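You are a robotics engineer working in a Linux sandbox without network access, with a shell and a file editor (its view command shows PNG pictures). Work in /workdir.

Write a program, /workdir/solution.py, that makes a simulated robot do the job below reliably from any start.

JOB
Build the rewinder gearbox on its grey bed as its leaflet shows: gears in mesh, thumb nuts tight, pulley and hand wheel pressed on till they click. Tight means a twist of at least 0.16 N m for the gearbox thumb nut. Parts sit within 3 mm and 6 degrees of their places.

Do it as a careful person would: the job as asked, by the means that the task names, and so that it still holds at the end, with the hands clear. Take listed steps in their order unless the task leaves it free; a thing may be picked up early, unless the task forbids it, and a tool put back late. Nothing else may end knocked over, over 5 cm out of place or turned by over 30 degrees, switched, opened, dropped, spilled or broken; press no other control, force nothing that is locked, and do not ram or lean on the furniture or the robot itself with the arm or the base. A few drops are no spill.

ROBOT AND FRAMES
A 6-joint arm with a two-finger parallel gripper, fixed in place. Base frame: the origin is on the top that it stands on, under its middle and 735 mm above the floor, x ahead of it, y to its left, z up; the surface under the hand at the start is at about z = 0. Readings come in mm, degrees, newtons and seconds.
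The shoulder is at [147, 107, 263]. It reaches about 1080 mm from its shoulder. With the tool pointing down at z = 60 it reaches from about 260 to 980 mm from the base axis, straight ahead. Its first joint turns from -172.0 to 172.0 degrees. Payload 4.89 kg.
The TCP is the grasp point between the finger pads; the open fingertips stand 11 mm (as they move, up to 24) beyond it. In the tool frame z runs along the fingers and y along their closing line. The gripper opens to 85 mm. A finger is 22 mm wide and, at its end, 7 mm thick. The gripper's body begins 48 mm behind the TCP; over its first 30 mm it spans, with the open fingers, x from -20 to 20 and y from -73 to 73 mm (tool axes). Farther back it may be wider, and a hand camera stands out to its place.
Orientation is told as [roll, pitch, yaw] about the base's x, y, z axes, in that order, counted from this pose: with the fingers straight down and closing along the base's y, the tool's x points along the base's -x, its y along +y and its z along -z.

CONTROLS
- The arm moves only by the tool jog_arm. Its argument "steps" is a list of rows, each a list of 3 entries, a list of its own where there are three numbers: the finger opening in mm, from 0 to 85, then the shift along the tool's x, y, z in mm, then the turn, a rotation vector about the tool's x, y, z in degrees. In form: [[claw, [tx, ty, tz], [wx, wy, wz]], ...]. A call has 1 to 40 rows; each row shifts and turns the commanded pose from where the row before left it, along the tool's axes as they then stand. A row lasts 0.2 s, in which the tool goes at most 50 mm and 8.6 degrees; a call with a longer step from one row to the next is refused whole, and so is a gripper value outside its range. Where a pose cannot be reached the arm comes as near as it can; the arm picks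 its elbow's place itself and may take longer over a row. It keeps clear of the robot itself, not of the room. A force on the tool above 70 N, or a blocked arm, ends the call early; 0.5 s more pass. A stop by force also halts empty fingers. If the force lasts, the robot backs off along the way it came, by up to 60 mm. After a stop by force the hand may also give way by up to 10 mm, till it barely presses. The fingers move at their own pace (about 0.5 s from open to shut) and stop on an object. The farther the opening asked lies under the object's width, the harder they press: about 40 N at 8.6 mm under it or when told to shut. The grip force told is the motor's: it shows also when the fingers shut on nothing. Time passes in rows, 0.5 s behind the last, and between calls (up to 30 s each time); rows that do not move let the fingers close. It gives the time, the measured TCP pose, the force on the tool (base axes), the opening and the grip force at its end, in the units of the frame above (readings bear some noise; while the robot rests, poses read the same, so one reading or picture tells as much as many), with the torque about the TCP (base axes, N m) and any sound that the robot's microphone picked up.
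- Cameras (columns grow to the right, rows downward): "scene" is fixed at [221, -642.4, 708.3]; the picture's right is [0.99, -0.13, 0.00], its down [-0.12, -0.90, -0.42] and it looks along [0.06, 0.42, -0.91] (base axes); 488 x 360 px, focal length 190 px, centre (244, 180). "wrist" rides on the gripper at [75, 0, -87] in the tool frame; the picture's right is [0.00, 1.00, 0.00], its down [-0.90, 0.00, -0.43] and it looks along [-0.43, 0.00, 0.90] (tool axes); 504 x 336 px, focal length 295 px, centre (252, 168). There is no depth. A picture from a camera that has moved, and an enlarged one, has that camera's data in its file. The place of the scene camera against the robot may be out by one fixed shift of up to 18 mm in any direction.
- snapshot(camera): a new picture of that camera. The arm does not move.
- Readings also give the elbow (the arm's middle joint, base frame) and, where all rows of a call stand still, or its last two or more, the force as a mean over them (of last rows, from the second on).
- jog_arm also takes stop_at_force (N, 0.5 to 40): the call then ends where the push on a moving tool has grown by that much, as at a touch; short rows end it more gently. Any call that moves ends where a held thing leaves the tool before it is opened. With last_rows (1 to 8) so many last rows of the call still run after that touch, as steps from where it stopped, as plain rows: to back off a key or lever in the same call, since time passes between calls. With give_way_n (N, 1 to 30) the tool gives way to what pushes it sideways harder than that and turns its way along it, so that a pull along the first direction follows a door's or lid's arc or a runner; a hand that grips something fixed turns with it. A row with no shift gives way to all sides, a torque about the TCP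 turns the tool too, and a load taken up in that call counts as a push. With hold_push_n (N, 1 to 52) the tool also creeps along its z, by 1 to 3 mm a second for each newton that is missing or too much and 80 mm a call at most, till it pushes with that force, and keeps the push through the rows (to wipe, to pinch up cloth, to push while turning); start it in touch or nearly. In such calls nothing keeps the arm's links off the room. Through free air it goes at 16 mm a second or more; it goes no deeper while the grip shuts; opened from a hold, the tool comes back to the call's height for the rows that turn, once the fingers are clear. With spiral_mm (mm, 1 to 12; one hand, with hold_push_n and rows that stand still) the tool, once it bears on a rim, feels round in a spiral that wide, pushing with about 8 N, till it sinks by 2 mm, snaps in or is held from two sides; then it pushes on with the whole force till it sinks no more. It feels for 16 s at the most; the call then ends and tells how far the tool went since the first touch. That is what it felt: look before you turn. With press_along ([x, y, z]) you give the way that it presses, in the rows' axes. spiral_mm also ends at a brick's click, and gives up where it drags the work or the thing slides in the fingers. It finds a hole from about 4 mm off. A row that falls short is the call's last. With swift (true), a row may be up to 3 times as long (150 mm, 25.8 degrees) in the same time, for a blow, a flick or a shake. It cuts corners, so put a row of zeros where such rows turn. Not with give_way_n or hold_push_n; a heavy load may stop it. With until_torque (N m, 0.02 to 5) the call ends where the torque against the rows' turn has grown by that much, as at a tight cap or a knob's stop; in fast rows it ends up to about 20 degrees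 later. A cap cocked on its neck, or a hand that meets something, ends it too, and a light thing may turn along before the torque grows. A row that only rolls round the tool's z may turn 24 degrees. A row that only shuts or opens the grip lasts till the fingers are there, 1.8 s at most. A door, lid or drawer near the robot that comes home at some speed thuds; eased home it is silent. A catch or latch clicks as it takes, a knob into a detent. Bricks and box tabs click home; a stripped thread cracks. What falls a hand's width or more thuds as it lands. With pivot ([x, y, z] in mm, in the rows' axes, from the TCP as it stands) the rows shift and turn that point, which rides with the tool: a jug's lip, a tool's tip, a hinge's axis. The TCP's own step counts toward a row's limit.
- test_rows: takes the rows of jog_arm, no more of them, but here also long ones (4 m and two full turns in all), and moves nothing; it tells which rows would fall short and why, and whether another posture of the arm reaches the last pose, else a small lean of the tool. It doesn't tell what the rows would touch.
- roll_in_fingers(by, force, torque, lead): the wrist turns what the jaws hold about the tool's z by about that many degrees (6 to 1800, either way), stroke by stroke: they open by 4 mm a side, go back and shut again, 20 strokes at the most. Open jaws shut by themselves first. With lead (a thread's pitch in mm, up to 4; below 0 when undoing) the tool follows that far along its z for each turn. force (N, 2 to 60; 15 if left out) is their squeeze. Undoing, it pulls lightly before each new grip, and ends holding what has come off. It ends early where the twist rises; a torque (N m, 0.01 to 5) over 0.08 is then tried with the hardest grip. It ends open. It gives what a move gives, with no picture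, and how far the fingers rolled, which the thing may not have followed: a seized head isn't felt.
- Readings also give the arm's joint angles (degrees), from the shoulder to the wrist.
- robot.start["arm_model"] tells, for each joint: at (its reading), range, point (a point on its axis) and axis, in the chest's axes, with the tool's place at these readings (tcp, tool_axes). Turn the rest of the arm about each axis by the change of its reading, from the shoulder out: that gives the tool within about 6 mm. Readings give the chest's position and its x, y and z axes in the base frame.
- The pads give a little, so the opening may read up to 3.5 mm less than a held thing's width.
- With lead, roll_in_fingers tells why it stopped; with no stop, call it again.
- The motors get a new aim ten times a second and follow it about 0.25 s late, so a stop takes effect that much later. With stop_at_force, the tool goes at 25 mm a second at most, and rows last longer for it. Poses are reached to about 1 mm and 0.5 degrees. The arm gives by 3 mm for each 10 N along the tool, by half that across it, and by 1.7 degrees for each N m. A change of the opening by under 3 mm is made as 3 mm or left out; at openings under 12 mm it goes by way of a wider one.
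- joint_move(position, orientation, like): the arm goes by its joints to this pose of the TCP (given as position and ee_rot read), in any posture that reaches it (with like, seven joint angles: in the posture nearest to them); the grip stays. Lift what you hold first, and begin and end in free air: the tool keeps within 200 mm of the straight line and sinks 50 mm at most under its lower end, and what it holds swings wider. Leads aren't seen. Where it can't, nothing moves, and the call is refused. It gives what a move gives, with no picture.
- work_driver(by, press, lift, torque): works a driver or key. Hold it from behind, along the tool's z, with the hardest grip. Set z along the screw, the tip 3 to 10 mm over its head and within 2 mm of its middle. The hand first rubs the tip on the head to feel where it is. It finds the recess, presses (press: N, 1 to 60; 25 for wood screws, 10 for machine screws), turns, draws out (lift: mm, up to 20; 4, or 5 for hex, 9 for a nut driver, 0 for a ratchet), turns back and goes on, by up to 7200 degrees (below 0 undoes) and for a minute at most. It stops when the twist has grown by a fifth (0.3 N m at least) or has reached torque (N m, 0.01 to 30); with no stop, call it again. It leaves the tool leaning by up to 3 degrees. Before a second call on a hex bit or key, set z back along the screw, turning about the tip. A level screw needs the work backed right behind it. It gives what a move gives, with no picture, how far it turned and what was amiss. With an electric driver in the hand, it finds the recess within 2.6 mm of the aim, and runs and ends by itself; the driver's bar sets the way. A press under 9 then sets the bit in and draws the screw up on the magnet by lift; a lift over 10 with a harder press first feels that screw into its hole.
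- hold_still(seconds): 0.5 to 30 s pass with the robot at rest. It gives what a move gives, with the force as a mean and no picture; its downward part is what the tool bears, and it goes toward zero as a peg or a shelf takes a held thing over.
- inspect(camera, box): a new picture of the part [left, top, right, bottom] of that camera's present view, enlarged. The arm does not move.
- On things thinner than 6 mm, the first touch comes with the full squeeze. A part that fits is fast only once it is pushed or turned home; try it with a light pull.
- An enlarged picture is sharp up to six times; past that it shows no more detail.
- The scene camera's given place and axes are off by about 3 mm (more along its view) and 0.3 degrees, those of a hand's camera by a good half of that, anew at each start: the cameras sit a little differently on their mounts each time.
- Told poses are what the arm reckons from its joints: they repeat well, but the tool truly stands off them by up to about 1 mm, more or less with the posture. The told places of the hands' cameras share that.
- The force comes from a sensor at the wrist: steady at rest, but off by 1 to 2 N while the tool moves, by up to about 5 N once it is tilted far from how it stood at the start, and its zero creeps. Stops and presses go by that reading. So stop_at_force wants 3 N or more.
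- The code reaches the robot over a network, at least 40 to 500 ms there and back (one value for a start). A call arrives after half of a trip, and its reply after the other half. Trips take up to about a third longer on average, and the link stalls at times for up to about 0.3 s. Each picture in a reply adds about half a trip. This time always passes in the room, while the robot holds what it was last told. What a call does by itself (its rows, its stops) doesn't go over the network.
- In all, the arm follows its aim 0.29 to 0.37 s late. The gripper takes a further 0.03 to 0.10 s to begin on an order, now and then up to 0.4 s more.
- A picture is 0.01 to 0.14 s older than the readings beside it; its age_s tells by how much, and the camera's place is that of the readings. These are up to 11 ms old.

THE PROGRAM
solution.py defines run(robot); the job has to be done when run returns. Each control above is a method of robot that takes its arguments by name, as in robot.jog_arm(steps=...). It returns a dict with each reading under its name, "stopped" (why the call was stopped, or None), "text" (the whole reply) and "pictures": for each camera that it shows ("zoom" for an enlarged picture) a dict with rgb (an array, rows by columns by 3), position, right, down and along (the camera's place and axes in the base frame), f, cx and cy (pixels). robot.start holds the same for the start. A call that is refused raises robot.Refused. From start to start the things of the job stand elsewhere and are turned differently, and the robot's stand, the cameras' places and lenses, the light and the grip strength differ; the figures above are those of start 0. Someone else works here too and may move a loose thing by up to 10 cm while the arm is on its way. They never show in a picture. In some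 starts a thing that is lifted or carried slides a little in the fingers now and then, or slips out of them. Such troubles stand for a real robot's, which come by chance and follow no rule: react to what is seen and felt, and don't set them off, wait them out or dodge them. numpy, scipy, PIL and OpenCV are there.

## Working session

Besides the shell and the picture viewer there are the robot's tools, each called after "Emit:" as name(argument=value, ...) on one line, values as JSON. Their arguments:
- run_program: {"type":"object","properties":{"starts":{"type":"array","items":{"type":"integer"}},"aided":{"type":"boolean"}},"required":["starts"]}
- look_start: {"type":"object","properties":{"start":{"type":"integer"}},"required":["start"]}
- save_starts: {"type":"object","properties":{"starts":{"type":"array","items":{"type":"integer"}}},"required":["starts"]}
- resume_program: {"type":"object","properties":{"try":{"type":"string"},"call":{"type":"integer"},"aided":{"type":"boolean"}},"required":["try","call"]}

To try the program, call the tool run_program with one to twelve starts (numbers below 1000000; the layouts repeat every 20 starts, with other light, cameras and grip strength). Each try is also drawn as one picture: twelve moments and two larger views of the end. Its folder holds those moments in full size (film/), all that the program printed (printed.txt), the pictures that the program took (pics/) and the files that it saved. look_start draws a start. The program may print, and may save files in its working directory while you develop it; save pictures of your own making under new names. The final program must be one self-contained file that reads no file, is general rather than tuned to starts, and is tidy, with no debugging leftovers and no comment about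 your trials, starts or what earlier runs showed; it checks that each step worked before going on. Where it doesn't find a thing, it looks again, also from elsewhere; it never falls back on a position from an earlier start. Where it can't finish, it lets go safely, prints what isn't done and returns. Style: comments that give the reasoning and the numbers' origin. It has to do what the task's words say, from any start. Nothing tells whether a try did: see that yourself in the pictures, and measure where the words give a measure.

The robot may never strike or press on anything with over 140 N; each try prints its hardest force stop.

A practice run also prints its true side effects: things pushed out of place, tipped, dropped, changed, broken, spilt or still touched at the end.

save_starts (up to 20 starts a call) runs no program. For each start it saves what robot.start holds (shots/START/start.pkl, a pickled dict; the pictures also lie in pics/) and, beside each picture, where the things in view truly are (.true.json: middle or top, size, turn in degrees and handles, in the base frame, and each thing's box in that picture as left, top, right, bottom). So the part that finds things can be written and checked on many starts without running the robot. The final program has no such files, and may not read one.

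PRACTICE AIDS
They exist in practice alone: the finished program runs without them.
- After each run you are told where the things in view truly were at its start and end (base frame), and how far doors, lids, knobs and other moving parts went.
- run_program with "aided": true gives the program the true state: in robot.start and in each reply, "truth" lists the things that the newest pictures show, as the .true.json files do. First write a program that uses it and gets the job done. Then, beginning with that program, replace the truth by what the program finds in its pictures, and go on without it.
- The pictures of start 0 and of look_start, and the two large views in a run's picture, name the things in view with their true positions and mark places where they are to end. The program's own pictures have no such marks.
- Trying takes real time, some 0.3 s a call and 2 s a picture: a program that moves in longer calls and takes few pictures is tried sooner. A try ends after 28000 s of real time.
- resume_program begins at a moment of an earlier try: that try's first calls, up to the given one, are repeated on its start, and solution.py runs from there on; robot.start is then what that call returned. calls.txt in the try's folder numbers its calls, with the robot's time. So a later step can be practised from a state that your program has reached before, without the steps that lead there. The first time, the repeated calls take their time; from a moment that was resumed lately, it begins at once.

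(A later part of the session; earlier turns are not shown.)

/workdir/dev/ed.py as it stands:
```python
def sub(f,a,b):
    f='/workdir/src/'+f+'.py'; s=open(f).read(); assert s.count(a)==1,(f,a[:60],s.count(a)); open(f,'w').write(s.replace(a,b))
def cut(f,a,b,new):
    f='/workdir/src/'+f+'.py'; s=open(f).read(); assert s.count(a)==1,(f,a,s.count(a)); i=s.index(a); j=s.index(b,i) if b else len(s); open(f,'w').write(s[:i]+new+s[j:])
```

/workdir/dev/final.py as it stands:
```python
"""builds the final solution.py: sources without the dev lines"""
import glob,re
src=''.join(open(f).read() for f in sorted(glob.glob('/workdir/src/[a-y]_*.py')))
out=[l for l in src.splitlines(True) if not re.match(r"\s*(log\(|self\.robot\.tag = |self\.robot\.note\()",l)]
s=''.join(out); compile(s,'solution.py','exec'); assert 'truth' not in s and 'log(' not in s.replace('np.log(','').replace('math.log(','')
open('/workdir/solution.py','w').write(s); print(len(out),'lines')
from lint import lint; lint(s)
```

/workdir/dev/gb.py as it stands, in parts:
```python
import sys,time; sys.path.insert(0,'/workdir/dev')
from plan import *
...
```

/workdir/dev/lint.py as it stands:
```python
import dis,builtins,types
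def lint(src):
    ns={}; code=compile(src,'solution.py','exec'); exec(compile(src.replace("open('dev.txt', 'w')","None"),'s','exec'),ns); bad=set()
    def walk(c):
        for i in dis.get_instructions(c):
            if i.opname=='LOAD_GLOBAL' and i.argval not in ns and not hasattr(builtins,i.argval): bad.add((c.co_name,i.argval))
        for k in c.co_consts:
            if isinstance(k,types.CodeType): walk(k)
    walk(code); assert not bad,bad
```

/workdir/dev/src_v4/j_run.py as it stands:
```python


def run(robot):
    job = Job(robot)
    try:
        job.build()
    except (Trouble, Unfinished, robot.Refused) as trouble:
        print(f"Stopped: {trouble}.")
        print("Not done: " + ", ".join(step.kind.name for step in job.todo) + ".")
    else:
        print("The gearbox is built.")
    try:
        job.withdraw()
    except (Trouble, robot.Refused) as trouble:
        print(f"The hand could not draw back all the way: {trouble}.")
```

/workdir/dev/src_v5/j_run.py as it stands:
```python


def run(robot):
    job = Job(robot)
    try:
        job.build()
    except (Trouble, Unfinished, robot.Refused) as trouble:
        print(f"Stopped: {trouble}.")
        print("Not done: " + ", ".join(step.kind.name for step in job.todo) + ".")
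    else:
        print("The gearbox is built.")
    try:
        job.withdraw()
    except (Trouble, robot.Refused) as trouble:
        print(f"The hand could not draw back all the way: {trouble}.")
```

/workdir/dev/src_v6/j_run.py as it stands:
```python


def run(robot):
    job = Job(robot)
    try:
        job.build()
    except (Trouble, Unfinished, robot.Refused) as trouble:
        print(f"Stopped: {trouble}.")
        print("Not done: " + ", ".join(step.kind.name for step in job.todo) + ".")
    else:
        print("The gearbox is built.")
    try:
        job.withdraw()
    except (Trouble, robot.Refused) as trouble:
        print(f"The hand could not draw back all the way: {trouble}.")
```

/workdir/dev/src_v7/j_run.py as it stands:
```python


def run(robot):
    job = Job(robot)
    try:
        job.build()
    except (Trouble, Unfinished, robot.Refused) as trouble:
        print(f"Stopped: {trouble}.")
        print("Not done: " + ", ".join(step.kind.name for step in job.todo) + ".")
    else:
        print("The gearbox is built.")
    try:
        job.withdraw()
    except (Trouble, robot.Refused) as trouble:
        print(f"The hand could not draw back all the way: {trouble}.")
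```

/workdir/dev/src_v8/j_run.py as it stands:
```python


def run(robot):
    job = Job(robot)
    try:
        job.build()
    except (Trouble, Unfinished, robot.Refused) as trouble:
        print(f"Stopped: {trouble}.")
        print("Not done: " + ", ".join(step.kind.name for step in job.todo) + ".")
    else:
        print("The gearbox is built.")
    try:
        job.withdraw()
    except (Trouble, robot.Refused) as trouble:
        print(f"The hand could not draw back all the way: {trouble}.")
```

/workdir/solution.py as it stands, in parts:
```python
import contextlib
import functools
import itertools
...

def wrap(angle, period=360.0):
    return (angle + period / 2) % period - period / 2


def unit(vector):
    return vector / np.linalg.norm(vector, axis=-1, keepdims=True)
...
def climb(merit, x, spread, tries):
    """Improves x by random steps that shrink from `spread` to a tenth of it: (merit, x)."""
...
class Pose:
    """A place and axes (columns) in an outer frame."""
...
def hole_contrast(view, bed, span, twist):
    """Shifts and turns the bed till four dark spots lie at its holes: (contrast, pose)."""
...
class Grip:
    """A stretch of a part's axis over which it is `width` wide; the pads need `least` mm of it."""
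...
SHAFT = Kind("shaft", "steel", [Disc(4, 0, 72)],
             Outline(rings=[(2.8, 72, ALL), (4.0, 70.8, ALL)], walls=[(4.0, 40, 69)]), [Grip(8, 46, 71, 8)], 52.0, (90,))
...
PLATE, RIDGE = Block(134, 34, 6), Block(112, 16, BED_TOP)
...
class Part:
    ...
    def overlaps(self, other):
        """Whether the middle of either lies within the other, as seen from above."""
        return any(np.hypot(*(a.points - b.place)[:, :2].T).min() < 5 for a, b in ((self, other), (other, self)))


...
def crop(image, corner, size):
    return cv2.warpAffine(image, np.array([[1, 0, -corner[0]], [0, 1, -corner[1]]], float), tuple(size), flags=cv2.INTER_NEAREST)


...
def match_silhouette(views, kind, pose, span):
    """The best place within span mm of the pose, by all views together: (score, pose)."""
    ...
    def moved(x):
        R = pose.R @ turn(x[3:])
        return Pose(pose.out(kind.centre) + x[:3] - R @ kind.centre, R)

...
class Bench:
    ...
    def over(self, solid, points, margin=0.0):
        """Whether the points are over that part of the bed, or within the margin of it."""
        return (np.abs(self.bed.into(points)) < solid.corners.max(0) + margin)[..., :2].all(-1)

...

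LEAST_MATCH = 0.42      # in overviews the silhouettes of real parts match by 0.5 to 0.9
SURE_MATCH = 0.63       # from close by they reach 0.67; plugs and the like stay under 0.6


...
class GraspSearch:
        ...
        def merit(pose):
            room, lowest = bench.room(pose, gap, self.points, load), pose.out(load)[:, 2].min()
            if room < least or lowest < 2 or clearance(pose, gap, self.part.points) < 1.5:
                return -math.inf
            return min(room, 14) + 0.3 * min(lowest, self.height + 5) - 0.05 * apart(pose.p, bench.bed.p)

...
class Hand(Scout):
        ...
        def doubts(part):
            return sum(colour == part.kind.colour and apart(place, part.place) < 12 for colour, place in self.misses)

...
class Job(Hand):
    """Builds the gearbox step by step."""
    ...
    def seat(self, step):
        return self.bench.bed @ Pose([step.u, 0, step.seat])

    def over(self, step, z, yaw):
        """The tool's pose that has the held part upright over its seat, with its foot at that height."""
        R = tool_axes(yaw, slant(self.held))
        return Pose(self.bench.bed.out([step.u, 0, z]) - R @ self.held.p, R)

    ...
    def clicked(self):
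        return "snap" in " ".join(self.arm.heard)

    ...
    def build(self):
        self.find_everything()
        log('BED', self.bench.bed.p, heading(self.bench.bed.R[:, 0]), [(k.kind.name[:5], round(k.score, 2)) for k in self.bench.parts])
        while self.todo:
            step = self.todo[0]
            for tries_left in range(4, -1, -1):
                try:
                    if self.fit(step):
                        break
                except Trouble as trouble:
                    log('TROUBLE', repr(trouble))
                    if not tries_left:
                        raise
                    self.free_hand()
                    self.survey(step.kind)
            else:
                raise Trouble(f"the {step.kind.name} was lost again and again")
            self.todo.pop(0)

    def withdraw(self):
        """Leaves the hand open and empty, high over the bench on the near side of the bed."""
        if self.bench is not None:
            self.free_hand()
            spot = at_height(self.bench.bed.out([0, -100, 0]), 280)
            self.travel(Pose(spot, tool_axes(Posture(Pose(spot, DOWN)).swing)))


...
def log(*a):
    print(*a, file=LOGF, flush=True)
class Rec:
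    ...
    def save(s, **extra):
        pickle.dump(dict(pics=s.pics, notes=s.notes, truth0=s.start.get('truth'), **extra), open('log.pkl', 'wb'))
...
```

```bash
cd /workdir; cat > /tmp/e2.py <<'EOF'
import sys; sys.path.insert(0,'/workdir/dev')
from ed import *
sub('a_base','''import contextlib
''','''"""Builds the rewinder gearbox on its grey bed, in the leaflet's order.

The hand camera finds the bed, is calibrated on the bed's four holes, and maps the leaflet and the loose parts.
Each part is measured again from close by, gripped, checked in the fingers, lowered by feel and looked at on its
seat. The thumb nuts are rolled down to a set twist; pulley and hand wheel are pressed till they click.
A part that is moved or falls is searched for, stood up if need be, and fitted anew.
Lengths are in mm, angles in degrees, forces in N.
"""
import contextlib
''')
sub('g_move','''LEAST_MATCH = 0.42      # in overviews the silhouettes of real parts match by 0.5 to 0.9
SURE_MATCH = 0.63       # from close by they reach 0.67; plugs and the like stay under 0.6
''','''# A match is the share of a silhouette that has the part's colour, less the share of a band round it that has it too.
LEAST_MATCH = 0.42      # an overview blurs a small part's rim, which can cost half of it
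SURE_MATCH = 0.63       # from close by a part fills two thirds at least; another shape of its colour does not
''')
sub('i_job','''                except Trouble as trouble:
                    log('TROUBLE', repr(trouble))
''','''                except (Trouble, self.robot.Refused):
                    log('TROUBLE', traceback.format_exc(0))
''')
open('/workdir/src/j_run.py','w').write('''

def run(robot):
    job = Job(robot)
    try:
        job.build()
    except Exception as trouble:        # whatever the reason, the hand is still emptied and drawn back
        print(f"Stopped: {trouble}.")
        print("Not done: " + ", ".join(step.kind.name for step in job.todo) + ".")
    else:
        print("The gearbox is built: both thumb nuts reached their twist, and pulley and hand wheel clicked.")
    try:
        job.withdraw()
    except Exception as trouble:
        print(f"The hand could not draw back all the way: {trouble}.")
''')
EOF
python /tmp/e2.py; cp solution.py /tmp/logged_v8.py; python dev/final.py; cp -r src dev/src_v9; cp solution.py dev/final_v9.py.txt; head -24 solution.py; tail -62 solution.py; grep -n -i 'open(\|pickle\|truth\|trial\|start [0-9]\|layout\|debug\|print(\|traceback\|\.tag\|sleep' solution.py | cut -c1-150; awk 'length>140' solution.py | wc -l
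```

```text
2234 lines
"""Builds the rewinder gearbox on its grey bed, in the leaflet's order.

The hand camera finds the bed, is calibrated on the bed's four holes, and maps the leaflet and the loose parts.
Each part is measured again from close by, gripped, checked in the fingers, lowered by feel and looked at on its
seat. The thumb nuts are rolled down to a set twist; pulley and hand wheel are pressed till they click.
A part that is moved or falls is searched for, stood up if need be, and fitted anew.
Lengths are in mm, angles in degrees, forces in N.
"""
import contextlib
import functools
import itertools
import math
import re

import cv2
import numpy as np
from scipy import ndimage
from scipy.optimize import least_squares
from scipy.spatial import cKDTree
from scipy.spatial.distance import cdist
from scipy.spatial.transform import Rotation

# ---------------------------------------------------------------- geometry

        place = self.arm.pose.p
        if part is None:
            return False
        # A wide part that has dropped may cover its seat without being on it, and is fitted anew.
        if apart(place, self.seat(step).p) > 60 or slipped and kind.radius > 15 or not self.in_place(step):
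            self.find_fallen(part, place, 250)
            return False
        part.pose, part.fitted = self.seat(step), True
        self.make_fast(step, tight)
        return True

    def free_hand(self):
        """Puts down what the hand still holds, and lifts the hand over all parts."""
        arm = self.arm
        if self.part is not None:
            self.fallen.add(self.part.kind)
            try:
                self.set_down(*landing(self.part.kind, self.held, self.width))
            except Trouble:
                if self.part is not None:
                    arm.feel(arm.aim.raised(-arm.aim.p[2]), 4)
                    self.let_go()
        self.rise(85.0)

    def build(self):
        self.find_everything()
        while self.todo:
            step = self.todo[0]
            for tries_left in range(4, -1, -1):
                try:
                    if self.fit(step):
                        break
                except (Trouble, self.robot.Refused):
                    if not tries_left:
                        raise
                    self.free_hand()
                    self.survey(step.kind)
            else:
                raise Trouble(f"the {step.kind.name} was lost again and again")
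            self.todo.pop(0)

    def withdraw(self):
        """Leaves the hand open and empty, high over the bench on the near side of the bed."""
        if self.bench is not None:
            self.free_hand()
            spot = at_height(self.bench.bed.out([0, -100, 0]), 280)
            self.travel(Pose(spot, tool_axes(Posture(Pose(spot, DOWN)).swing)))


def run(robot):
    job = Job(robot)
    try:
        job.build()
    except Exception as trouble:        # whatever the reason, the hand is still emptied and drawn back
        print(f"Stopped: {trouble}.")
        print("Not done: " + ", ".join(step.kind.name for step in job.todo) + ".")
    else:
        print("The gearbox is built: both thumb nuts reached their twist, and pulley and hand wheel clicked.")
    try:
        job.withdraw()
    except Exception as trouble:
        print(f"The hand could not draw back all the way: {trouble}.")
82:        trial = x + size * dice.normal(0, spread) * (dice.random(len(x)) < 0.6)
83:        value = merit(trial)
85:            best, x = value, trial
1636:        part, kind, trials = self.part, self.part.kind, []
1646:            trials.append((self.leaning_grasp(pose, grip, x).merit, pose, grip, x))
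1647:        for _, pose, grip, x in sorted(trials, key=lambda k: -k[0])[:12]:
2227:        print(f"Stopped: {trouble}.")
2228:        print("Not done: " + ", ".join(step.kind.name for step in job.todo) + ".")
2230:        print("The gearbox is built: both thumb nuts reached their twist, and pulley and hand wheel clicked.")
2234:        print(f"The hand could not draw back all the way: {trouble}.")
5
```

```bash
cd /workdir; awk 'length>135 {print FILENAME": "length": "$0}' src/*.py | grep -v 'log(' | cut -c1-220; python - <<'EOF'
import ast,re
s=open('/workdir/solution.py').read(); t=ast.parse(s)
names=[n.name for n in ast.walk(t) if isinstance(n,(ast.FunctionDef,ast.ClassDef))]+[x.id for n in t.body if isinstance(n,ast.Assign) for tg in n.targets for x in ast.walk(tg) if isinstance(x,ast.Name)]
print('unused:',[n for n in set(names) if len(re.findall(r'\b'+n+r'\b',s))<2 and not n.startswith('__')])
EOF
```

```text
src/d_parts.py: 136:               Outline(rings=[(8.8, 49, ALL), (3.2, 48.2, ALL), (9.0, 0.3, NEAR)], walls=[(9.0, 1, 48)]), [Grip(18, 0, 49)], 28.0, (90,))
src/e_find.py: 142:     best = max((match(spot, angle + a, tilt, 12) for tilt in tilts for a in range(0, whole, 20 if tilt % 180 else whole)), key=lambda k: k[0])
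src/e_find.py: 145:     score, x = climb(lambda x: match_silhouette(views, kind, moved(x), 0)[0], np.zeros(6), [3, 3, 3, swivel, swivel, 4 * bool(kind.period)], 250)
src/e_find.py: 144:     return [np.average(cells[labels == k], 0, share[labels == k] - 0.5) for k in np.argsort(-sizes)[:3] if sizes[k] > kind.solids[0].volume / 6]
src/g_move.py: 136:                 contrast, bed = max((hole_contrast(wide, bed @ Pose([u, 0, 0]), 14, 5) for u in range(-72, 73, 18)), key=lambda k: k[0])
src/g_move.py: 136:             if part.score >= LEAST_MATCH and inside(part.place) and not any(part.overlaps(k) for k in self.bench.parts if not k.fitted):
src/g_move.py: 145:         bench.parts = [k for k in bench.parts if k.fitted or k.kind is not kind or k.upright and kind is SHAFT or not bench.over(PLATE, k.place)]
src/h_grip.py: 143:         return sorted(parts, key=lambda k: 0.3 * doubts(k) + 0.015 * abs(k.kind.height - kind.height) - k.score + 0.3 * (k.score < SURE_MATCH))
unused: ['wrap']
```

```bash
cd /workdir; cat > /tmp/e3.py <<'EOF'
import sys; sys.path.insert(0,'/workdir/dev')
from ed import *
sub('a_base','''def wrap(angle, period=360.0):
    return (angle + period / 2) % period - period / 2


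''','')
sub('a_base','''        trial = x + size * dice.normal(0, spread) * (dice.random(len(x)) < 0.6)
        value = merit(trial)
        if value > best:
            best, x = value, trial''','''        moved = x + size * dice.normal(0, spread) * (dice.random(len(x)) < 0.6)
        value = merit(moved)
        if value > best:
            best, x = value, moved''')
sub('h_grip','part, kind, trials = self.part','part, kind, samples = self.part')
sub('h_grip','trials.append(','samples.append(')
sub('h_grip','sorted(trials,','sorted(samples,')
sub('d_parts','''walls=[(9.0, 1, 48)]), [Grip(18, 0, 49)], 28.0, (90,))''','''walls=[(9.0, 1, 48)]),
              [Grip(18, 0, 49)], 28.0, (90,))''')
sub('e_find','''20 if tilt % 180 else whole)), key=lambda k: k[0])''','''20 if tilt % 180 else whole)),
               key=lambda k: k[0])''')
sub('e_find','''    score, x = climb(lambda x: match_silhouette(views, kind, moved(x), 0)[0], np.zeros(6), [3, 3, 3, swivel, swivel, 4 * bool(kind.period)], 250)''',
'''    spread = [3, 3, 3, swivel, swivel, 4 * bool(kind.period)]
    score, x = climb(lambda x: match_silhouette(views, kind, moved(x), 0)[0], np.zeros(6), spread, 250)''')
sub('e_find','''share[labels == k] - 0.5) for k in''','''share[labels == k] - 0.5)
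            for k in''')
sub('g_move','''                contrast, bed = max((hole_contrast(wide, bed @ Pose([u, 0, 0]), 14, 5) for u in range(-72, 73, 18)), key=lambda k: k[0])''',
'''                fits = [hole_contrast(wide, bed @ Pose([u, 0, 0]), 14, 5) for u in range(-72, 73, 18)]
                contrast, bed = max(fits, key=lambda k: k[0])''')
sub('g_move','''            if part.score >= LEAST_MATCH and inside(part.place) and not any(part.overlaps(k) for k in self.bench.parts if not k.fitted):''',
'''            loose = [k for k in self.bench.parts if not k.fitted]
            if part.score >= LEAST_MATCH and inside(part.place) and not any(map(part.overlaps, loose)):''')
sub('g_move','''        bench.parts = [k for k in bench.parts if k.fitted or k.kind is not kind or k.upright and kind is SHAFT or not bench.over(PLATE, k.place)]''',
'''        bench.parts = [k for k in bench.parts
                       if k.fitted or k.kind is not kind or k.upright and kind is SHAFT or not bench.over(PLATE, k.place)]''')
sub('h_grip','''        return sorted(parts, key=lambda k: 0.3 * doubts(k) + 0.015 * abs(k.kind.height - kind.height) - k.score + 0.3 * (k.score < SURE_MATCH))''',
'''        return sorted(parts, key=lambda k: 0.3 * doubts(k) + 0.015 * abs(k.kind.height - kind.height)
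                      - k.score + 0.3 * (k.score < SURE_MATCH))''')
EOF
python /tmp/e3.py && python dev/final.py; grep -c 'wrap' solution.py; rm -rf dev/src_v9; cp -r src dev/src_v9; cp solution.py dev/final_v9.py.txt; md5sum solution.py
```

```text
2238 lines
0
2f7f302a06f50e63846707a9bb0a4f70  solution.py
```

Emit:
run_program(starts=[55,56,57,58,59,60,61,62,63,64,65,66])

```text
start 55: the program ran to its end; ended at 1095 s after 680 calls; force stops 0; side effects: none; picture: runs/037_start55/film.png
truly, at the start (base frame, mm): purple gear wheel middle [303.0, -249.0, 31.0], turned 169.0 degrees; medium gear spacer middle [973.0, -265.0, 9.0], turned 71.0 degrees; green gear wheel middle [899.0, -302.0, 10.0], turned -81.0 degrees; long gear spacer middle [422.0, -136.0, 14.0], turned 7.0 degrees; yellow gear wheel middle [441.0, -51.0, 10.0], turned 78.0 degrees; orange gear wheel middle [795.0, -333.0, 16.0], turned -29.0 degrees; cover pillar middle [494.0, -368.0, 25.0], turned -92.0 degrees; cover pillar middle [163.0, -303.0, 25.0], turned 109.0 degrees; gearbox cover middle [841.0, -96.0, 4.0], turned 159.0 degrees; gearbox thumb nut middle [526.0, -106.0, 7.0], turned 162.0 degrees; gearbox thumb nut middle [384.0, -290.0, 7.0], turned -115.0 degrees; belt pulley middle [338.0, -354.0, 7.0], turned -76.0 degrees; hand wheel middle [543.0, -177.0, 19.0], turned -34.0 degrees
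truly, at the end (base frame, mm): purple gear wheel middle [619.0, -305.0, 61.0], turned -165.0 degrees; steel shaft middle [583.0, -305.0, 42.0], turned -171.0 degrees; green gear wheel middle [583.0, -306.0, 50.0], turned -51.0 degrees; steel shaft middle [547.0, -305.0, 42.0], turned -179.0 degrees; yellow gear wheel middle [548.0, -305.0, 60.0], turned 83.0 degrees; orange gear wheel middle [511.0, -305.0, 76.0], turned -10.0 degrees; cover pillar middle [665.0, -305.0, 47.0], turned -43.0 degrees; cover pillar middle [465.0, -305.0, 47.0], turned 165.0 degrees; gearbox cover middle [565.0, -305.0, 75.0], turned 180.0 degrees; gearbox thumb nut middle [465.0, -305.0, 86.0], turned -159.0 degrees; gearbox thumb nut middle [665.0, -305.0, 86.0], turned -45.0 degrees; belt pulley middle [619.0, -305.0, 88.0], turned -6.0 degrees; hand wheel middle [511.0, -305.0, 100.0], turned -12.0 degrees; gearbox leaflet middle [488.0, -530.0, 133.0], turned 178.0 degrees; shaft rack middle [806.0, -408.0, 10.0], turned 177.0 degrees
truly, parts that move: brown flat box lid flap turns from 90 (shut) to 0 (open) degrees: 0 at the start, 0 to 0 on the way, 0 at the end
The gearbox is built: both thumb nuts reached their twist, and pulley and hand wheel clicked.

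start 56: the program ran to its end; ended at 1292 s after 664 calls; force stops 0; side effects: none; picture: runs/037_start56/film.png
truly, at the start (base frame, mm): steel shaft middle [850.0, -314.0, 40.0], turned -161.0 degrees; short gear spacer middle [552.0, -175.0, 4.0], turned 173.0 degrees; purple gear wheel middle [233.0, -348.0, 31.0], turned 169.0 degrees; steel shaft middle [818.0, -325.0, 40.0], turned -161.0 degrees; medium gear spacer middle [918.0, -59.0, 9.0], turned -172.0 degrees; green gear wheel middle [654.0, -398.0, 10.0], turned -1.0 degrees; steel shaft middle [786.0, -336.0, 40.0], turned -161.0 degrees; long gear spacer middle [503.0, -182.0, 14.0], turned -174.0 degrees; yellow gear wheel middle [460.0, -391.0, 10.0], turned -47.0 degrees; steel shaft middle [754.0, -347.0, 40.0], turned -161.0 degrees; extra long gear spacer middle [686.0, -167.0, 19.0], turned 87.0 degrees; orange gear wheel middle [964.0, -331.0, 16.0], turned -119.0 degrees; cover pillar middle [454.0, -210.0, 25.0], turned 44.0 degrees; cover pillar middle [590.0, -401.0, 25.0], turned 168.0 degrees; gearbox cover middle [646.0, -229.0, 4.0], turned 174.0 degrees; gearbox thumb nut middle [408.0, -131.0, 7.0], turned -161.0 degrees
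truly, at the end (base frame, mm): purple gear wheel middle [619.0, -305.0, 61.0], turned -150.0 degrees; steel shaft middle [583.0, -305.0, 42.0], turned 174.0 degrees; green gear wheel middle [584.0, -305.0, 50.0], turned 15.0 degrees; steel shaft middle [547.0, -305.0, 42.0], turned -169.0 degrees; yellow gear wheel middle [548.0, -305.0, 60.0], turned -9.0 degrees; orange gear wheel middle [511.0, -305.0, 76.0], turned -10.0 degrees; cover pillar middle [665.0, -305.0, 47.0], turned 58.0 degrees; cover pillar middle [465.0, -305.0, 47.0], turned -145.0 degrees; gearbox cover middle [565.0, -305.0, 75.0], turned 0.0 degrees; gearbox thumb nut middle [465.0, -305.0, 86.0], turned -128.0 degrees; gearbox thumb nut middle [665.0, -305.0, 86.0], turned 74.0 degrees; belt pulley middle [619.0, -305.0, 88.0], turned -117.0 degrees; hand wheel middle [511.0, -305.0, 100.0], turned 108.0 degrees; shaft rack middle [802.0, -331.0, 10.0], turned -161.0 degrees; gearbox leaflet middle [569.0, -550.0, 133.0], turned -179.0 degrees
truly, parts that move: brown flat box lid flap turns from 90 (shut) to 0 (open) degrees: 0 at the start, 0 to 0 on the way, 0 at the end
The gearbox is built: both thumb nuts reached their twist, and pulley and hand wheel clicked.

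start 57: the program ran to its end; ended at 1050 s after 638 calls; force stops 0; side effects: none; picture: runs/037_start57/film.png
truly, at the start (base frame, mm): steel shaft middle [497.0, -53.0, 40.0], turned -15.0 degrees; short gear spacer middle [569.0, -390.0, 4.0], turned 59.0 degrees; purple gear wheel middle [904.0, -311.0, 31.0], turned -131.0 degrees; steel shaft middle [530.0, -62.0, 40.0], turned -15.0 degrees; medium gear spacer middle [475.0, -163.0, 9.0], turned -129.0 degrees; green gear wheel middle [457.0, -342.0, 10.0], turned -89.0 degrees; steel shaft middle [563.0, -70.0, 40.0], turned -15.0 degrees; long gear spacer middle [836.0, -279.0, 14.0], turned -179.0 degrees; yellow gear wheel middle [635.0, -292.0, 10.0], turned -39.0 degrees; steel shaft middle [596.0, -79.0, 40.0], turned -15.0 degrees; extra long gear spacer middle [304.0, -127.0, 19.0], turned -89.0 degrees; orange gear wheel middle [378.0, 8.0, 16.0], turned 147.0 degrees; cover pillar middle [814.0, -478.0, 25.0], turned -55.0 degrees; cover pillar middle [754.0, -596.0, 25.0], turned -81.0 degrees; gearbox cover middle [572.0, -318.0, 4.0], turned -47.0 degrees; gearbox thumb nut middle [728.0, -194.0, 7.0], turned 162.0 degrees
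truly, at the end (base frame, mm): purple gear wheel middle [626.0, -195.0, 61.0], turned -131.0 degrees; steel shaft middle [677.0, -246.0, 42.0], turned -14.0 degrees; green gear wheel middle [652.0, -220.0, 50.0], turned -74.0 degrees; steel shaft middle [652.0, -220.0, 42.0], turned -20.0 degrees; yellow gear wheel middle [677.0, -246.0, 60.0], turned -94.0 degrees; orange gear wheel middle [703.0, -271.0, 76.0], turned 146.0 degrees; cover pillar middle [594.0, -162.0, 47.0], turned -62.0 degrees; gearbox cover middle [664.0, -233.0, 75.0], turned -45.0 degrees; gearbox thumb nut middle [735.0, -304.0, 86.0], turned -115.0 degrees; gearbox thumb nut middle [594.0, -162.0, 86.0], turned 39.0 degrees; belt pulley middle [626.0, -195.0, 88.0], turned 179.0 degrees; hand wheel middle [703.0, -271.0, 100.0], turned -55.0 degrees; shaft rack middle [547.0, -66.0, 10.0], turned -15.0 degrees; gearbox leaflet middle [765.0, 8.0, 133.0], turned -39.0 degrees
The gearbox is built: both thumb nuts reached their twist, and pulley and hand wheel clicked.

start 58: the program ran to its end; ended at 1195 s after 673 calls; force stops 0; side effects: none; picture: runs/037_start58/film.png
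truly, at the start (base frame, mm): steel shaft middle [443.0, -108.0, 40.0], turned -44.0 degrees; short gear spacer middle [339.0, -247.0, 4.0], turned -150.0 degrees; purple gear wheel middle [636.0, -277.0, 31.0], turned 111.0 degrees; steel shaft middle [467.0, -132.0, 40.0], turned -44.0 degrees; medium gear spacer middle [329.0, -322.0, 9.0], turned -101.0 degrees; green gear wheel middle [342.0, -40.0, 10.0], turned -152.0 degrees; steel shaft middle [492.0, -156.0, 40.0], turned -44.0 degrees; long gear spacer middle [542.0, -512.0, 14.0], turned -110.0 degrees; yellow gear wheel middle [800.0, -621.0, 10.0], turned 110.0 degrees; steel shaft middle [516.0, -179.0, 40.0], turned -44.0 degrees; extra long gear spacer middle [550.0, -207.0, 19.0], turned 37.0 degrees; orange gear wheel middle [499.0, -423.0, 16.0], turned 100.0 degrees; cover pillar middle [774.0, -420.0, 25.0], turned 105.0 degrees; cover pillar middle [512.0, -606.0, 25.0], turned -167.0 degrees; gearbox cover middle [351.0, -415.0, 4.0], turned 59.0 degrees; gearbox thumb nut middle [416.0, -549.0, 7.0], turned -120.0 degrees
truly, at the end (base frame, mm): purple gear wheel middle [520.0, -301.0, 61.0], turned 106.0 degrees; steel shaft middle [571.0, -352.0, 42.0], turned -55.0 degrees; green gear wheel middle [546.0, -326.0, 50.0], turned -166.0 degrees; steel shaft middle [546.0, -326.0, 42.0], turned -59.0 degrees; yellow gear wheel middle [571.0, -352.0, 60.0], turned -150.0 degrees; orange gear wheel middle [597.0, -378.0, 76.0], turned 111.0 degrees; gearbox cover middle [558.0, -339.0, 75.0], turned 135.0 degrees; gearbox thumb nut middle [488.0, -268.0, 86.0], turned 128.0 degrees; gearbox thumb nut middle [629.0, -410.0, 86.0], turned -53.0 degrees; belt pulley middle [520.0, -301.0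, 88.0], turned -114.0 degrees; hand wheel middle [597.0, -378.0, 100.0], turned 150.0 degrees; shaft rack middle [480.0, -144.0, 10.0], turned -44.0 degrees; gearbox leaflet middle [745.0, -168.0, 133.0], turned -46.0 degrees
The gearbox is built: both thumb nuts reached their twist, and pulley and hand wheel clicked.

start 59: the program ran to its end; ended at 1050 s after 615 calls; force stops 0; side effects: none; picture: runs/037_start59/film.png
truly, at the start (base frame, mm): purple gear wheel middle [856.0, 220.0, 31.0], turned 51.0 degrees; green gear wheel middle [493.0, -39.0, 10.0], turned 7.0 degrees; long gear spacer middle [533.0, 281.0, 14.0], turned -1.0 degrees; yellow gear wheel middle [942.0, 221.0, 10.0], turned -96.0 degrees; extra long gear spacer middle [688.0, 48.0, 19.0], turned -4.0 degrees; orange gear wheel middle [256.0, 411.0, 16.0], turned 65.0 degrees; cover pillar middle [529.0, 26.0, 25.0], turned -169.0 degrees; cover pillar middle [627.0, 157.0, 25.0], turned -67.0 degrees; gearbox cover middle [529.0, 89.0, 4.0], turned 9.0 degrees; gearbox thumb nut middle [697.0, -45.0, 7.0], turned -106.0 degrees; gearbox thumb nut middle [528.0, 153.0, 7.0], turned 11.0 degrees; belt pulley middle [891.0, 388.0, 7.0], turned -54.0 degrees; hand wheel middle [869.0, 37.0, 19.0], turned -149.0 degrees; gearbox leaflet middle [585.0, 451.0, 133.0], turned 0.0 degrees
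truly, at the end (base frame, mm): purple gear wheel middle [532.0, 205.0, 61.0], turned 57.0 degrees; steel shaft middle [603.0, 205.0, 42.0], turned -38.0 degrees; green gear wheel middle [567.0, 204.0, 50.0], turned 30.0 degrees; steel shaft middle [567.0, 205.0, 42.0], turned -24.0 degrees; yellow gear wheel middle [603.0, 205.0, 60.0], turned -103.0 degrees; orange gear wheel middle [639.0, 205.0, 76.0], turned 37.0 degrees; gearbox cover middle [585.0, 205.0, 75.0], turned 0.0 degrees; gearbox thumb nut middle [685.0, 205.0, 86.0], turned -77.0 degrees; gearbox thumb nut middle [485.0, 205.0, 86.0], turned -67.0 degrees; belt pulley middle [531.0, 205.0, 88.0], turned -99.0 degrees; hand wheel middle [639.0, 205.0, 100.0], turned -143.0 degrees; gearbox leaflet middle [585.0, 451.0, 133.0], turned 0.0 degrees; shaft rack middle [293.0, 195.0, 10.0], turned -26.0 degrees
truly, parts that move: brown flat box lid flap turns from 90 (shut) to 0 (open) degrees: 0 at the start, 0 to 0 on the way, 0 at the end
The gearbox is built: both thumb nuts reached their twist, and pulley and hand wheel clicked.

start 60: the program ran to its end; ended at 1093 s after 657 calls; force stops 0; side effects: none; picture: runs/037_start60/film.png
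truly, at the start (base frame, mm): purple gear wheel middle [677.0, -606.0, 31.0], turned 49.0 degrees; green gear wheel middle [338.0, -111.0, 10.0], turned -48.0 degrees; steel shaft middle [471.0, -235.0, 40.0], turned -17.0 degrees; long gear spacer middle [156.0, -459.0, 14.0], turned -164.0 degrees; yellow gear wheel middle [763.0, -530.0, 10.0], turned 40.0 degrees; steel shaft middle [504.0, -245.0, 40.0], turned -17.0 degrees; orange gear wheel middle [384.0, -25.0, 16.0], turned -109.0 degrees; cover pillar middle [683.0, -460.0, 25.0], turned -88.0 degrees; cover pillar middle [540.0, -615.0, 25.0], turned 13.0 degrees; gearbox cover middle [409.0, -528.0, 4.0], turned -70.0 degrees; gearbox thumb nut middle [479.0, -443.0, 7.0], turned 23.0 degrees; belt pulley middle [619.0, -326.0, 7.0], turned 21.0 degrees; hand wheel middle [599.0, -675.0, 19.0], turned 119.0 degrees; gearbox leaflet middle [686.0, -181.0, 133.0], turned -44.0 degrees
truly, at the end (base frame, mm): purple gear wheel middle [485.0, -336.0, 61.0], turned 41.0 degrees; steel shaft middle [536.0, -387.0, 42.0], turned -20.0 degrees; green gear wheel middle [510.0, -361.0, 50.0], turned -41.0 degrees; steel shaft middle [510.0, -362.0, 42.0], turned -13.0 degrees; yellow gear wheel middle [536.0, -387.0, 60.0], turned 42.0 degrees; orange gear wheel middle [561.0, -413.0, 76.0], turned -167.0 degrees; gearbox cover middle [523.0, -375.0, 75.0], turned -45.0 degrees; gearbox thumb nut middle [594.0, -445.0, 86.0], turned 61.0 degrees; belt pulley middle [485.0, -336.0, 88.0], turned 13.0 degrees; hand wheel middle [561.0, -413.0, 100.0], turned 137.0 degrees; gearbox leaflet middle [686.0, -181.0, 133.0], turned -44.0 degrees
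The gearbox is built: both thumb nuts reached their twist, and pulley and hand wheel clicked.

start 61: the program ran to its end; ended at 1274 s after 668 calls; force stops 0; side effects: none; picture: runs/037_start61/film.png
truly, at the start (base frame, mm): short gear spacer middle [703.0, -259.0, 4.0], turned 175.0 degrees; purple gear wheel middle [418.0, -376.0, 31.0], turned -115.0 degrees; medium gear spacer middle [293.0, -189.0, 9.0], turned 115.0 degrees; green gear wheel middle [535.0, 50.0, 10.0], turned 109.0 degrees; steel shaft middle [522.0, -75.0, 40.0], turned -50.0 degrees; long gear spacer middle [767.0, -252.0, 14.0], turned 54.0 degrees; yellow gear wheel middle [745.0, -419.0, 10.0], turned 9.0 degrees; steel shaft middle [544.0, -101.0, 40.0], turned -50.0 degrees; extra long gear spacer middle [329.0, -86.0, 19.0], turned -147.0 degrees; orange gear wheel middle [461.0, -170.0, 16.0], turned 158.0 degrees; cover pillar middle [846.0, -382.0, 25.0], turned -138.0 degrees; cover pillar middle [812.0, -306.0, 25.0], turned 143.0 degrees; gearbox cover middle [490.0, -299.0, 4.0], turned 135.0 degrees; gearbox thumb nut middle [610.0, -414.0, 7.0], turned 174.0 degrees; gearbox thumb nut middle [903.0, -378.0, 7.0], turned 101.0 degrees; belt pulley middle [672.0, -192.0, 7.0], turned 98.0 degrees
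truly, at the end (base frame, mm): purple gear wheel middle [591.0, -230.0, 61.0], turned -81.0 degrees; steel shaft middle [642.0, -281.0, 42.0], turned -75.0 degrees; green gear wheel middle [617.0, -255.0, 50.0], turned 79.0 degrees; steel shaft middle [616.0, -256.0, 42.0], turned -50.0 degrees; yellow gear wheel middle [641.0, -281.0, 60.0], turned -20.0 degrees; orange gear wheel middle [667.0, -307.0, 76.0], turned 170.0 degrees; gearbox cover middle [629.0, -268.0, 75.0], turned 135.0 degrees; gearbox thumb nut middle [558.0, -198.0, 86.0], turned -170.0 degrees; gearbox thumb nut middle [700.0, -339.0, 86.0], turned -165.0 degrees; belt pulley middle [591.0, -230.0, 88.0], turned -30.0 degrees; hand wheel middle [667.0, -307.0, 100.0], turned -155.0 degrees; shaft rack middle [511.0, -62.0, 10.0], turned -50.0 degrees; gearbox leaflet middle [823.0, -107.0, 133.0], turned -42.0 degrees
The gearbox is built: both thumb nuts reached their twist, and pulley and hand wheel clicked.

start 62: the program ran to its end; ended at 1106 s after 654 calls; force stops 0; side effects: none; picture: runs/037_start62/film.png
truly, at the start (base frame, mm): short gear spacer middle [460.0, -224.0, 4.0], turned -60.0 degrees; purple gear wheel middle [729.0, -635.0, 31.0], turned 55.0 degrees; green gear wheel middle [253.0, -395.0, 10.0], turned -52.0 degrees; yellow gear wheel middle [863.0, -432.0, 10.0], turned 83.0 degrees; steel shaft middle [405.0, -174.0, 40.0], turned -37.0 degrees; orange gear wheel middle [257.0, -65.0, 16.0], turned 160.0 degrees; cover pillar middle [634.0, -576.0, 25.0], turned 93.0 degrees; cover pillar middle [569.0, -578.0, 25.0], turned 132.0 degrees; gearbox cover middle [429.0, -480.0, 4.0], turned -25.0 degrees; gearbox thumb nut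 middle [661.0, -708.0, 7.0], turned 101.0 degrees; gearbox thumb nut middle [583.0, -290.0, 7.0], turned 50.0 degrees; belt pulley middle [658.0, -518.0, 7.0], turned -100.0 degrees; hand wheel middle [502.0, -718.0, 19.0], turned -19.0 degrees; shaft rack middle [364.0, -144.0, 10.0], turned -37.0 degrees; gearbox leaflet middle [695.0, -201.0, 133.0], turned -49.0 degrees; filament carton middle [297.0, 177.0, 35.0], turned -47.0 degrees
truly, at the end (base frame, mm): purple gear wheel middle [485.0, -336.0, 61.0], turned 144.0 degrees; steel shaft middle [535.0, -387.0, 42.0], turned -31.0 degrees; green gear wheel middle [510.0, -362.0, 50.0], turned -6.0 degrees; steel shaft middle [510.0, -362.0, 42.0], turned -33.0 degrees; yellow gear wheel middle [535.0, -387.0, 60.0], turned 25.0 degrees; orange gear wheel middle [561.0, -413.0, 76.0], turned 38.0 degrees; gearbox cover middle [523.0, -375.0, 75.0], turned -45.0 degrees; gearbox thumb nut middle [594.0, -445.0, 86.0], turned -134.0 degrees; belt pulley middle [485.0, -336.0, 88.0], turned -44.0 degrees; hand wheel middle [561.0, -413.0, 100.0], turned -1.0 degrees; gearbox leaflet middle [695.0, -201.0, 133.0], turned -49.0 degrees; shaft rack middle [364.0, -144.0, 10.0], turned -37.0 degrees
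The gearbox is built: both thumb nuts reached their twist, and pulley and hand wheel clicked.

start 63: the program ran to its end; ended at 1090 s after 646 calls; force stops 0; side effects: none; picture: runs/037_start63/film.png
truly, at the start (base frame, mm): steel shaft middle [413.0, -88.0, 40.0], turned -62.0 degrees; short gear spacer middle [741.0, -397.0, 4.0], turned 22.0 degrees; purple gear wheel middle [689.0, -572.0, 31.0], turned -104.0 degrees; steel shaft middle [429.0, -118.0, 40.0], turned -62.0 degrees; medium gear spacer middle [269.0, -234.0, 9.0], turned -1.0 degrees; green gear wheel middle [357.0, -392.0, 10.0], turned 61.0 degrees; steel shaft middle [446.0, -148.0, 40.0], turned -62.0 degrees; long gear spacer middle [626.0, -233.0, 14.0], turned -146.0 degrees; yellow gear wheel middle [520.0, -616.0, 10.0], turned -57.0 degrees; steel shaft middle [462.0, -178.0, 40.0], turned -62.0 degrees; extra long gear spacer middle [581.0, -156.0, 19.0], turned 144.0 degrees; orange gear wheel middle [308.0, -67.0, 16.0], turned -45.0 degrees; cover pillar middle [785.0, -560.0, 25.0], turned -49.0 degrees; cover pillar middle [621.0, -183.0, 25.0], turned 34.0 degrees; gearbox cover middle [459.0, -321.0, 4.0], turned -49.0 degrees; gearbox thumb nut middle [440.0, -418.0, 7.0], turned 67.0 degrees
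truly, at the end (base frame, mm): purple gear wheel middle [556.0, -266.0, 61.0], turned -94.0 degrees; steel shaft middle [606.0, -317.0, 42.0], turned -72.0 degrees; green gear wheel middle [580.0, -291.0, 50.0], turned 98.0 degrees; steel shaft middle [581.0, -291.0, 42.0], turned -56.0 degrees; yellow gear wheel middle [606.0, -317.0, 60.0], turned -28.0 degrees; orange gear wheel middle [632.0, -342.0, 76.0], turned -113.0 degrees; gearbox cover middle [593.0, -304.0, 75.0], turned -45.0 degrees; gearbox thumb nut middle [664.0, -374.0, 86.0], turned -58.0 degrees; belt pulley middle [556.0, -266.0, 88.0], turned 173.0 degrees; hand wheel middle [632.0, -342.0, 100.0], turned 81.0 degrees; shaft rack middle [437.0, -132.0, 10.0], turned -62.0 degrees; gearbox leaflet middle [727.0, -99.0, 133.0], turned -44.0 degrees
The gearbox is built: both thumb nuts reached their twist, and pulley and hand wheel clicked.

start 64: the program ran to its end; ended at 1324 s after 715 calls; force stops 0; side effects: none; picture: runs/037_start64/film.png
truly, at the start (base frame, mm): short gear spacer middle [397.0, -296.0, 4.0], turned 121.0 degrees; purple gear wheel middle [819.0, -575.0, 31.0], turned 110.0 degrees; medium gear spacer middle [446.0, -364.0, 9.0], turned 32.0 degrees; green gear wheel middle [326.0, -364.0, 10.0], turned 74.0 degrees; yellow gear wheel middle [919.0, -399.0, 10.0], turned -114.0 degrees; steel shaft middle [556.0, -190.0, 40.0], turned -30.0 degrees; extra long gear spacer middle [237.0, -210.0, 19.0], turned -24.0 degrees; orange gear wheel middle [186.0, -168.0, 16.0], turned 123.0 degrees; cover pillar middle [704.0, -565.0, 25.0], turned 11.0 degrees; cover pillar middle [544.0, -498.0, 25.0], turned 138.0 degrees; gearbox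 cover middle [430.0, -537.0, 4.0], turned -8.0 degrees; gearbox thumb nut middle [608.0, -708.0, 7.0], turned 94.0 degrees; gearbox thumb nut middle [670.0, -534.0, 7.0], turned -107.0 degrees; belt pulley middle [714.0, -375.0, 7.0], turned -117.0 degrees; hand wheel middle [738.0, -636.0, 19.0], turned 58.0 degrees
truly, at the end (base frame, mm): purple gear wheel middle [520.0, -302.0, 61.0], turned -148.0 degrees; steel shaft middle [571.0, -352.0, 42.0], turned -30.0 degrees; green gear wheel middle [545.0, -327.0, 50.0], turned 112.0 degrees; steel shaft middle [546.0, -327.0, 42.0], turned -34.0 degrees; yellow gear wheel middle [571.0, -353.0, 60.0], turned -65.0 degrees; orange gear wheel middle [597.0, -378.0, 76.0], turned -125.0 degrees; gearbox cover middle [559.0, -339.0, 75.0], turned -45.0 degrees; gearbox thumb nut middle [629.0, -410.0, 86.0], turned 122.0 degrees; gearbox thumb nut middle [488.0, -269.0, 86.0], turned 86.0 degrees; belt pulley middle [520.0, -302.0, 88.0], turned -123.0 degrees; hand wheel middle [597.0, -378.0, 100.0], turned 163.0 degrees; shaft rack middle [511.0, -165.0, 10.0], turned -30.0 degrees; gearbox leaflet middle [705.0, -140.0, 133.0], turned -46.0 degrees
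truly, parts that move: brown flat box lid flap turns from 90 (shut) to 0 (open) degrees: 0 at the start, 0 to 0 on the way, 0 at the end
The gearbox is built: both thumb nuts reached their twist, and pulley and hand wheel clicked.

start 65: the program ran to its end; ended at 1114 s after 669 calls; force stops 0; side effects: none; picture: runs/037_start65/film.png
truly, at the start (base frame, mm): purple gear wheel middle [510.0, -517.0, 31.0], turned -162.0 degrees; medium gear spacer middle [448.0, -63.0, 9.0], turned -70.0 degrees; green gear wheel middle [311.0, -218.0, 10.0], turned -60.0 degrees; steel shaft middle [471.0, -166.0, 40.0], turned -33.0 degrees; long gear spacer middle [340.0, -133.0, 14.0], turned -26.0 degrees; yellow gear wheel middle [678.0, -551.0, 10.0], turned 117.0 degrees; steel shaft middle [499.0, -185.0, 40.0], turned -33.0 degrees; extra long gear spacer middle [394.0, -267.0, 19.0], turned -45.0 degrees; orange gear wheel middle [267.0, -120.0, 16.0], turned 31.0 degrees; cover pillar middle [640.0, -498.0, 25.0], turned -40.0 degrees; cover pillar middle [524.0, -241.0, 25.0], turned 66.0 degrees; gearbox cover middle [297.0, -460.0, 4.0], turned -26.0 degrees; gearbox thumb nut middle [700.0, -454.0, 7.0], turned 53.0 degrees; gearbox thumb nut middle [879.0, -448.0, 7.0], turned -88.0 degrees; belt pulley middle [838.0, -593.0, 7.0], turned 106.0 degrees; hand wheel middle [746.0, -612.0, 19.0], turned 2.0 degrees
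truly, at the end (base frame, mm): purple gear wheel middle [520.0, -301.0, 61.0], turned -150.0 degrees; steel shaft middle [571.0, -352.0, 42.0], turned -34.0 degrees; green gear wheel middle [545.0, -327.0, 50.0], turned -38.0 degrees; steel shaft middle [545.0, -326.0, 42.0], turned -33.0 degrees; yellow gear wheel middle [571.0, -352.0, 60.0], turned 118.0 degrees; orange gear wheel middle [597.0, -378.0, 76.0], turned 156.0 degrees; cover pillar middle [629.0, -410.0, 47.0], turned -34.0 degrees; cover pillar middle [487.0, -269.0, 47.0], turned 134.0 degrees; gearbox cover middle [558.0, -340.0, 75.0], turned -45.0 degrees; gearbox thumb nut middle [629.0, -410.0, 86.0], turned 4.0 degrees; gearbox thumb nut middle [488.0, -268.0, 86.0], turned -14.0 degrees; belt pulley middle [520.0, -301.0, 88.0], turned -160.0 degrees; hand wheel middle [597.0, -378.0, 100.0], turned 10.0 degrees; gearbox leaflet middle [712.0, -184.0, 133.0], turned -45.0 degrees; shaft rack middle [457.0, -157.0, 10.0], turned -33.0 degrees
The gearbox is built: both thumb nuts reached their twist, and pulley and hand wheel clicked.

start 66: the program ran to its end; ended at 1144 s after 696 calls; force stops 0; side effects: none; picture: runs/037_start66/film.png
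truly, at the start (base frame, mm): steel shaft middle [406.0, -26.0, 40.0], turned -24.0 degrees; short gear spacer middle [366.0, -218.0, 4.0], turned 152.0 degrees; purple gear wheel middle [818.0, -258.0, 31.0], turned -54.0 degrees; steel shaft middle [437.0, -40.0, 40.0], turned -24.0 degrees; medium gear spacer middle [547.0, -36.0, 9.0], turned -157.0 degrees; green gear wheel middle [520.0, -194.0, 10.0], turned -113.0 degrees; steel shaft middle [468.0, -54.0, 40.0], turned -24.0 degrees; long gear spacer middle [339.0, -181.0, 14.0], turned -31.0 degrees; yellow gear wheel middle [877.0, -522.0, 10.0], turned 55.0 degrees; steel shaft middle [499.0, -67.0, 40.0], turned -24.0 degrees; extra long gear spacer middle [530.0, 128.0, 19.0], turned 9.0 degrees; orange gear wheel middle [574.0, 53.0, 16.0], turned 30.0 degrees; cover pillar middle [873.0, -381.0, 25.0], turned 157.0 degrees; cover pillar middle [838.0, -469.0, 25.0], turned -159.0 degrees; gearbox cover middle [559.0, -505.0, 4.0], turned 148.0 degrees; gearbox thumb nut middle [618.0, -83.0, 7.0], turned 129.0 degrees
truly, at the end (base frame, mm): purple gear wheel middle [627.0, -195.0, 61.0], turned -50.0 degrees; steel shaft middle [677.0, -246.0, 42.0], turned -45.0 degrees; green gear wheel middle [651.0, -221.0, 50.0], turned -120.0 degrees; steel shaft middle [651.0, -221.0, 42.0], turned -46.0 degrees; yellow gear wheel middle [677.0, -246.0, 60.0], turned 98.0 degrees; orange gear wheel middle [703.0, -272.0, 76.0], turned 5.0 degrees; cover pillar middle [593.0, -163.0, 47.0], turned 164.0 degrees; cover pillar middle [735.0, -304.0, 47.0], turned -168.0 degrees; gearbox cover middle [665.0, -234.0, 75.0], turned 135.0 degrees; gearbox thumb nut middle [735.0, -304.0, 86.0], turned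 155.0 degrees; gearbox thumb nut middle [594.0, -162.0, 86.0], turned 87.0 degrees; belt pulley middle [627.0, -195.0, 88.0], turned 105.0 degrees; hand wheel middle [703.0, -272.0, 100.0], turned -20.0 degrees; gearbox leaflet middle [847.0, -69.0, 133.0], turned -43.0 degrees; shaft rack middle [453.0, -47.0, 10.0], turned -24.0 degrees
The gearbox is built: both thumb nuts reached their twist, and pulley and hand wheel clicked.
```

```bash
cd /workdir; md5sum solution.py runs/037_start55/solution.py; ls runs/037_start60 runs/037_start60/film; ls runs/037_start60/pics | wc -l; ls runs/037_start60/pics | tail -6; cat runs/037_start60/printed.txt; for s in 55 56 57 58 59 60 61 62 63 64 65 66; do echo "$s: snapshots $(grep -c snapshot runs/037_start$s/calls.txt) rolls $(grep -c roll_in runs/037_start$s/calls.txt) other: $(cut -d' ' -f5- runs/037_start$s/calls.txt | sort -u | head -3 | tr '\n' ' ')"; done
python - <<'EOF'
from PIL import Image, ImageDraw
ims=[]
for s in range(55,67):
    im=Image.open(f'/workdir/runs/037_start{s}/film.png').convert('RGB'); w,h=im.size
    c=im.crop((660,600,1260,1000)); ImageDraw.Draw(c).text((5,5),str(s),fill=(255,255,255)); ims.append(c)
for name,sel in (('a',[5,7,8,3]),):
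    M=Image.new('RGB',(1200,800))
    for i,k in enumerate(sel): M.paste(ims[k],(600*(i%2),400*(i//2)))
    M.save(f'/workdir/view/{name}.png')
EOF
```

```text
2f7f302a06f50e63846707a9bb0a4f70  solution.py
2f7f302a06f50e63846707a9bb0a4f70  runs/037_start55/solution.py
runs/037_start60:
calls.txt
film
film.png
pics
printed.txt
solution.py

runs/037_start60/film:
00_0s.png
01_34s.png
02_68s.png
03_108s.png
04_152s.png
05_210s.png
06_322s.png
07_447s.png
08_582s.png
09_764s.png
10_959s.png
11_1093s.png
338
692_zoom.json
692_zoom.png
694_zoom.json
694_zoom.png
699_zoom.json
699_zoom.png
The gearbox is built: both thumb nuts reached their twist, and pulley and hand wheel clicked.
55: snapshots 42 rolls 6 other:  
56: snapshots 40 rolls 6 other:  
57: snapshots 35 rolls 6 other:  
58: snapshots 42 rolls 6 other:  
59: snapshots 36 rolls 6 other:  
60: snapshots 39 rolls 6 other:  
61: snapshots 39 rolls 6 other:  
62: snapshots 37 rolls 6 other:  
63: snapshots 39 rolls 6 other:  
64: snapshots 42 rolls 6 other:  
65: snapshots 40 rolls 6 other:  
66: snapshots 41 rolls 6 other:  
```

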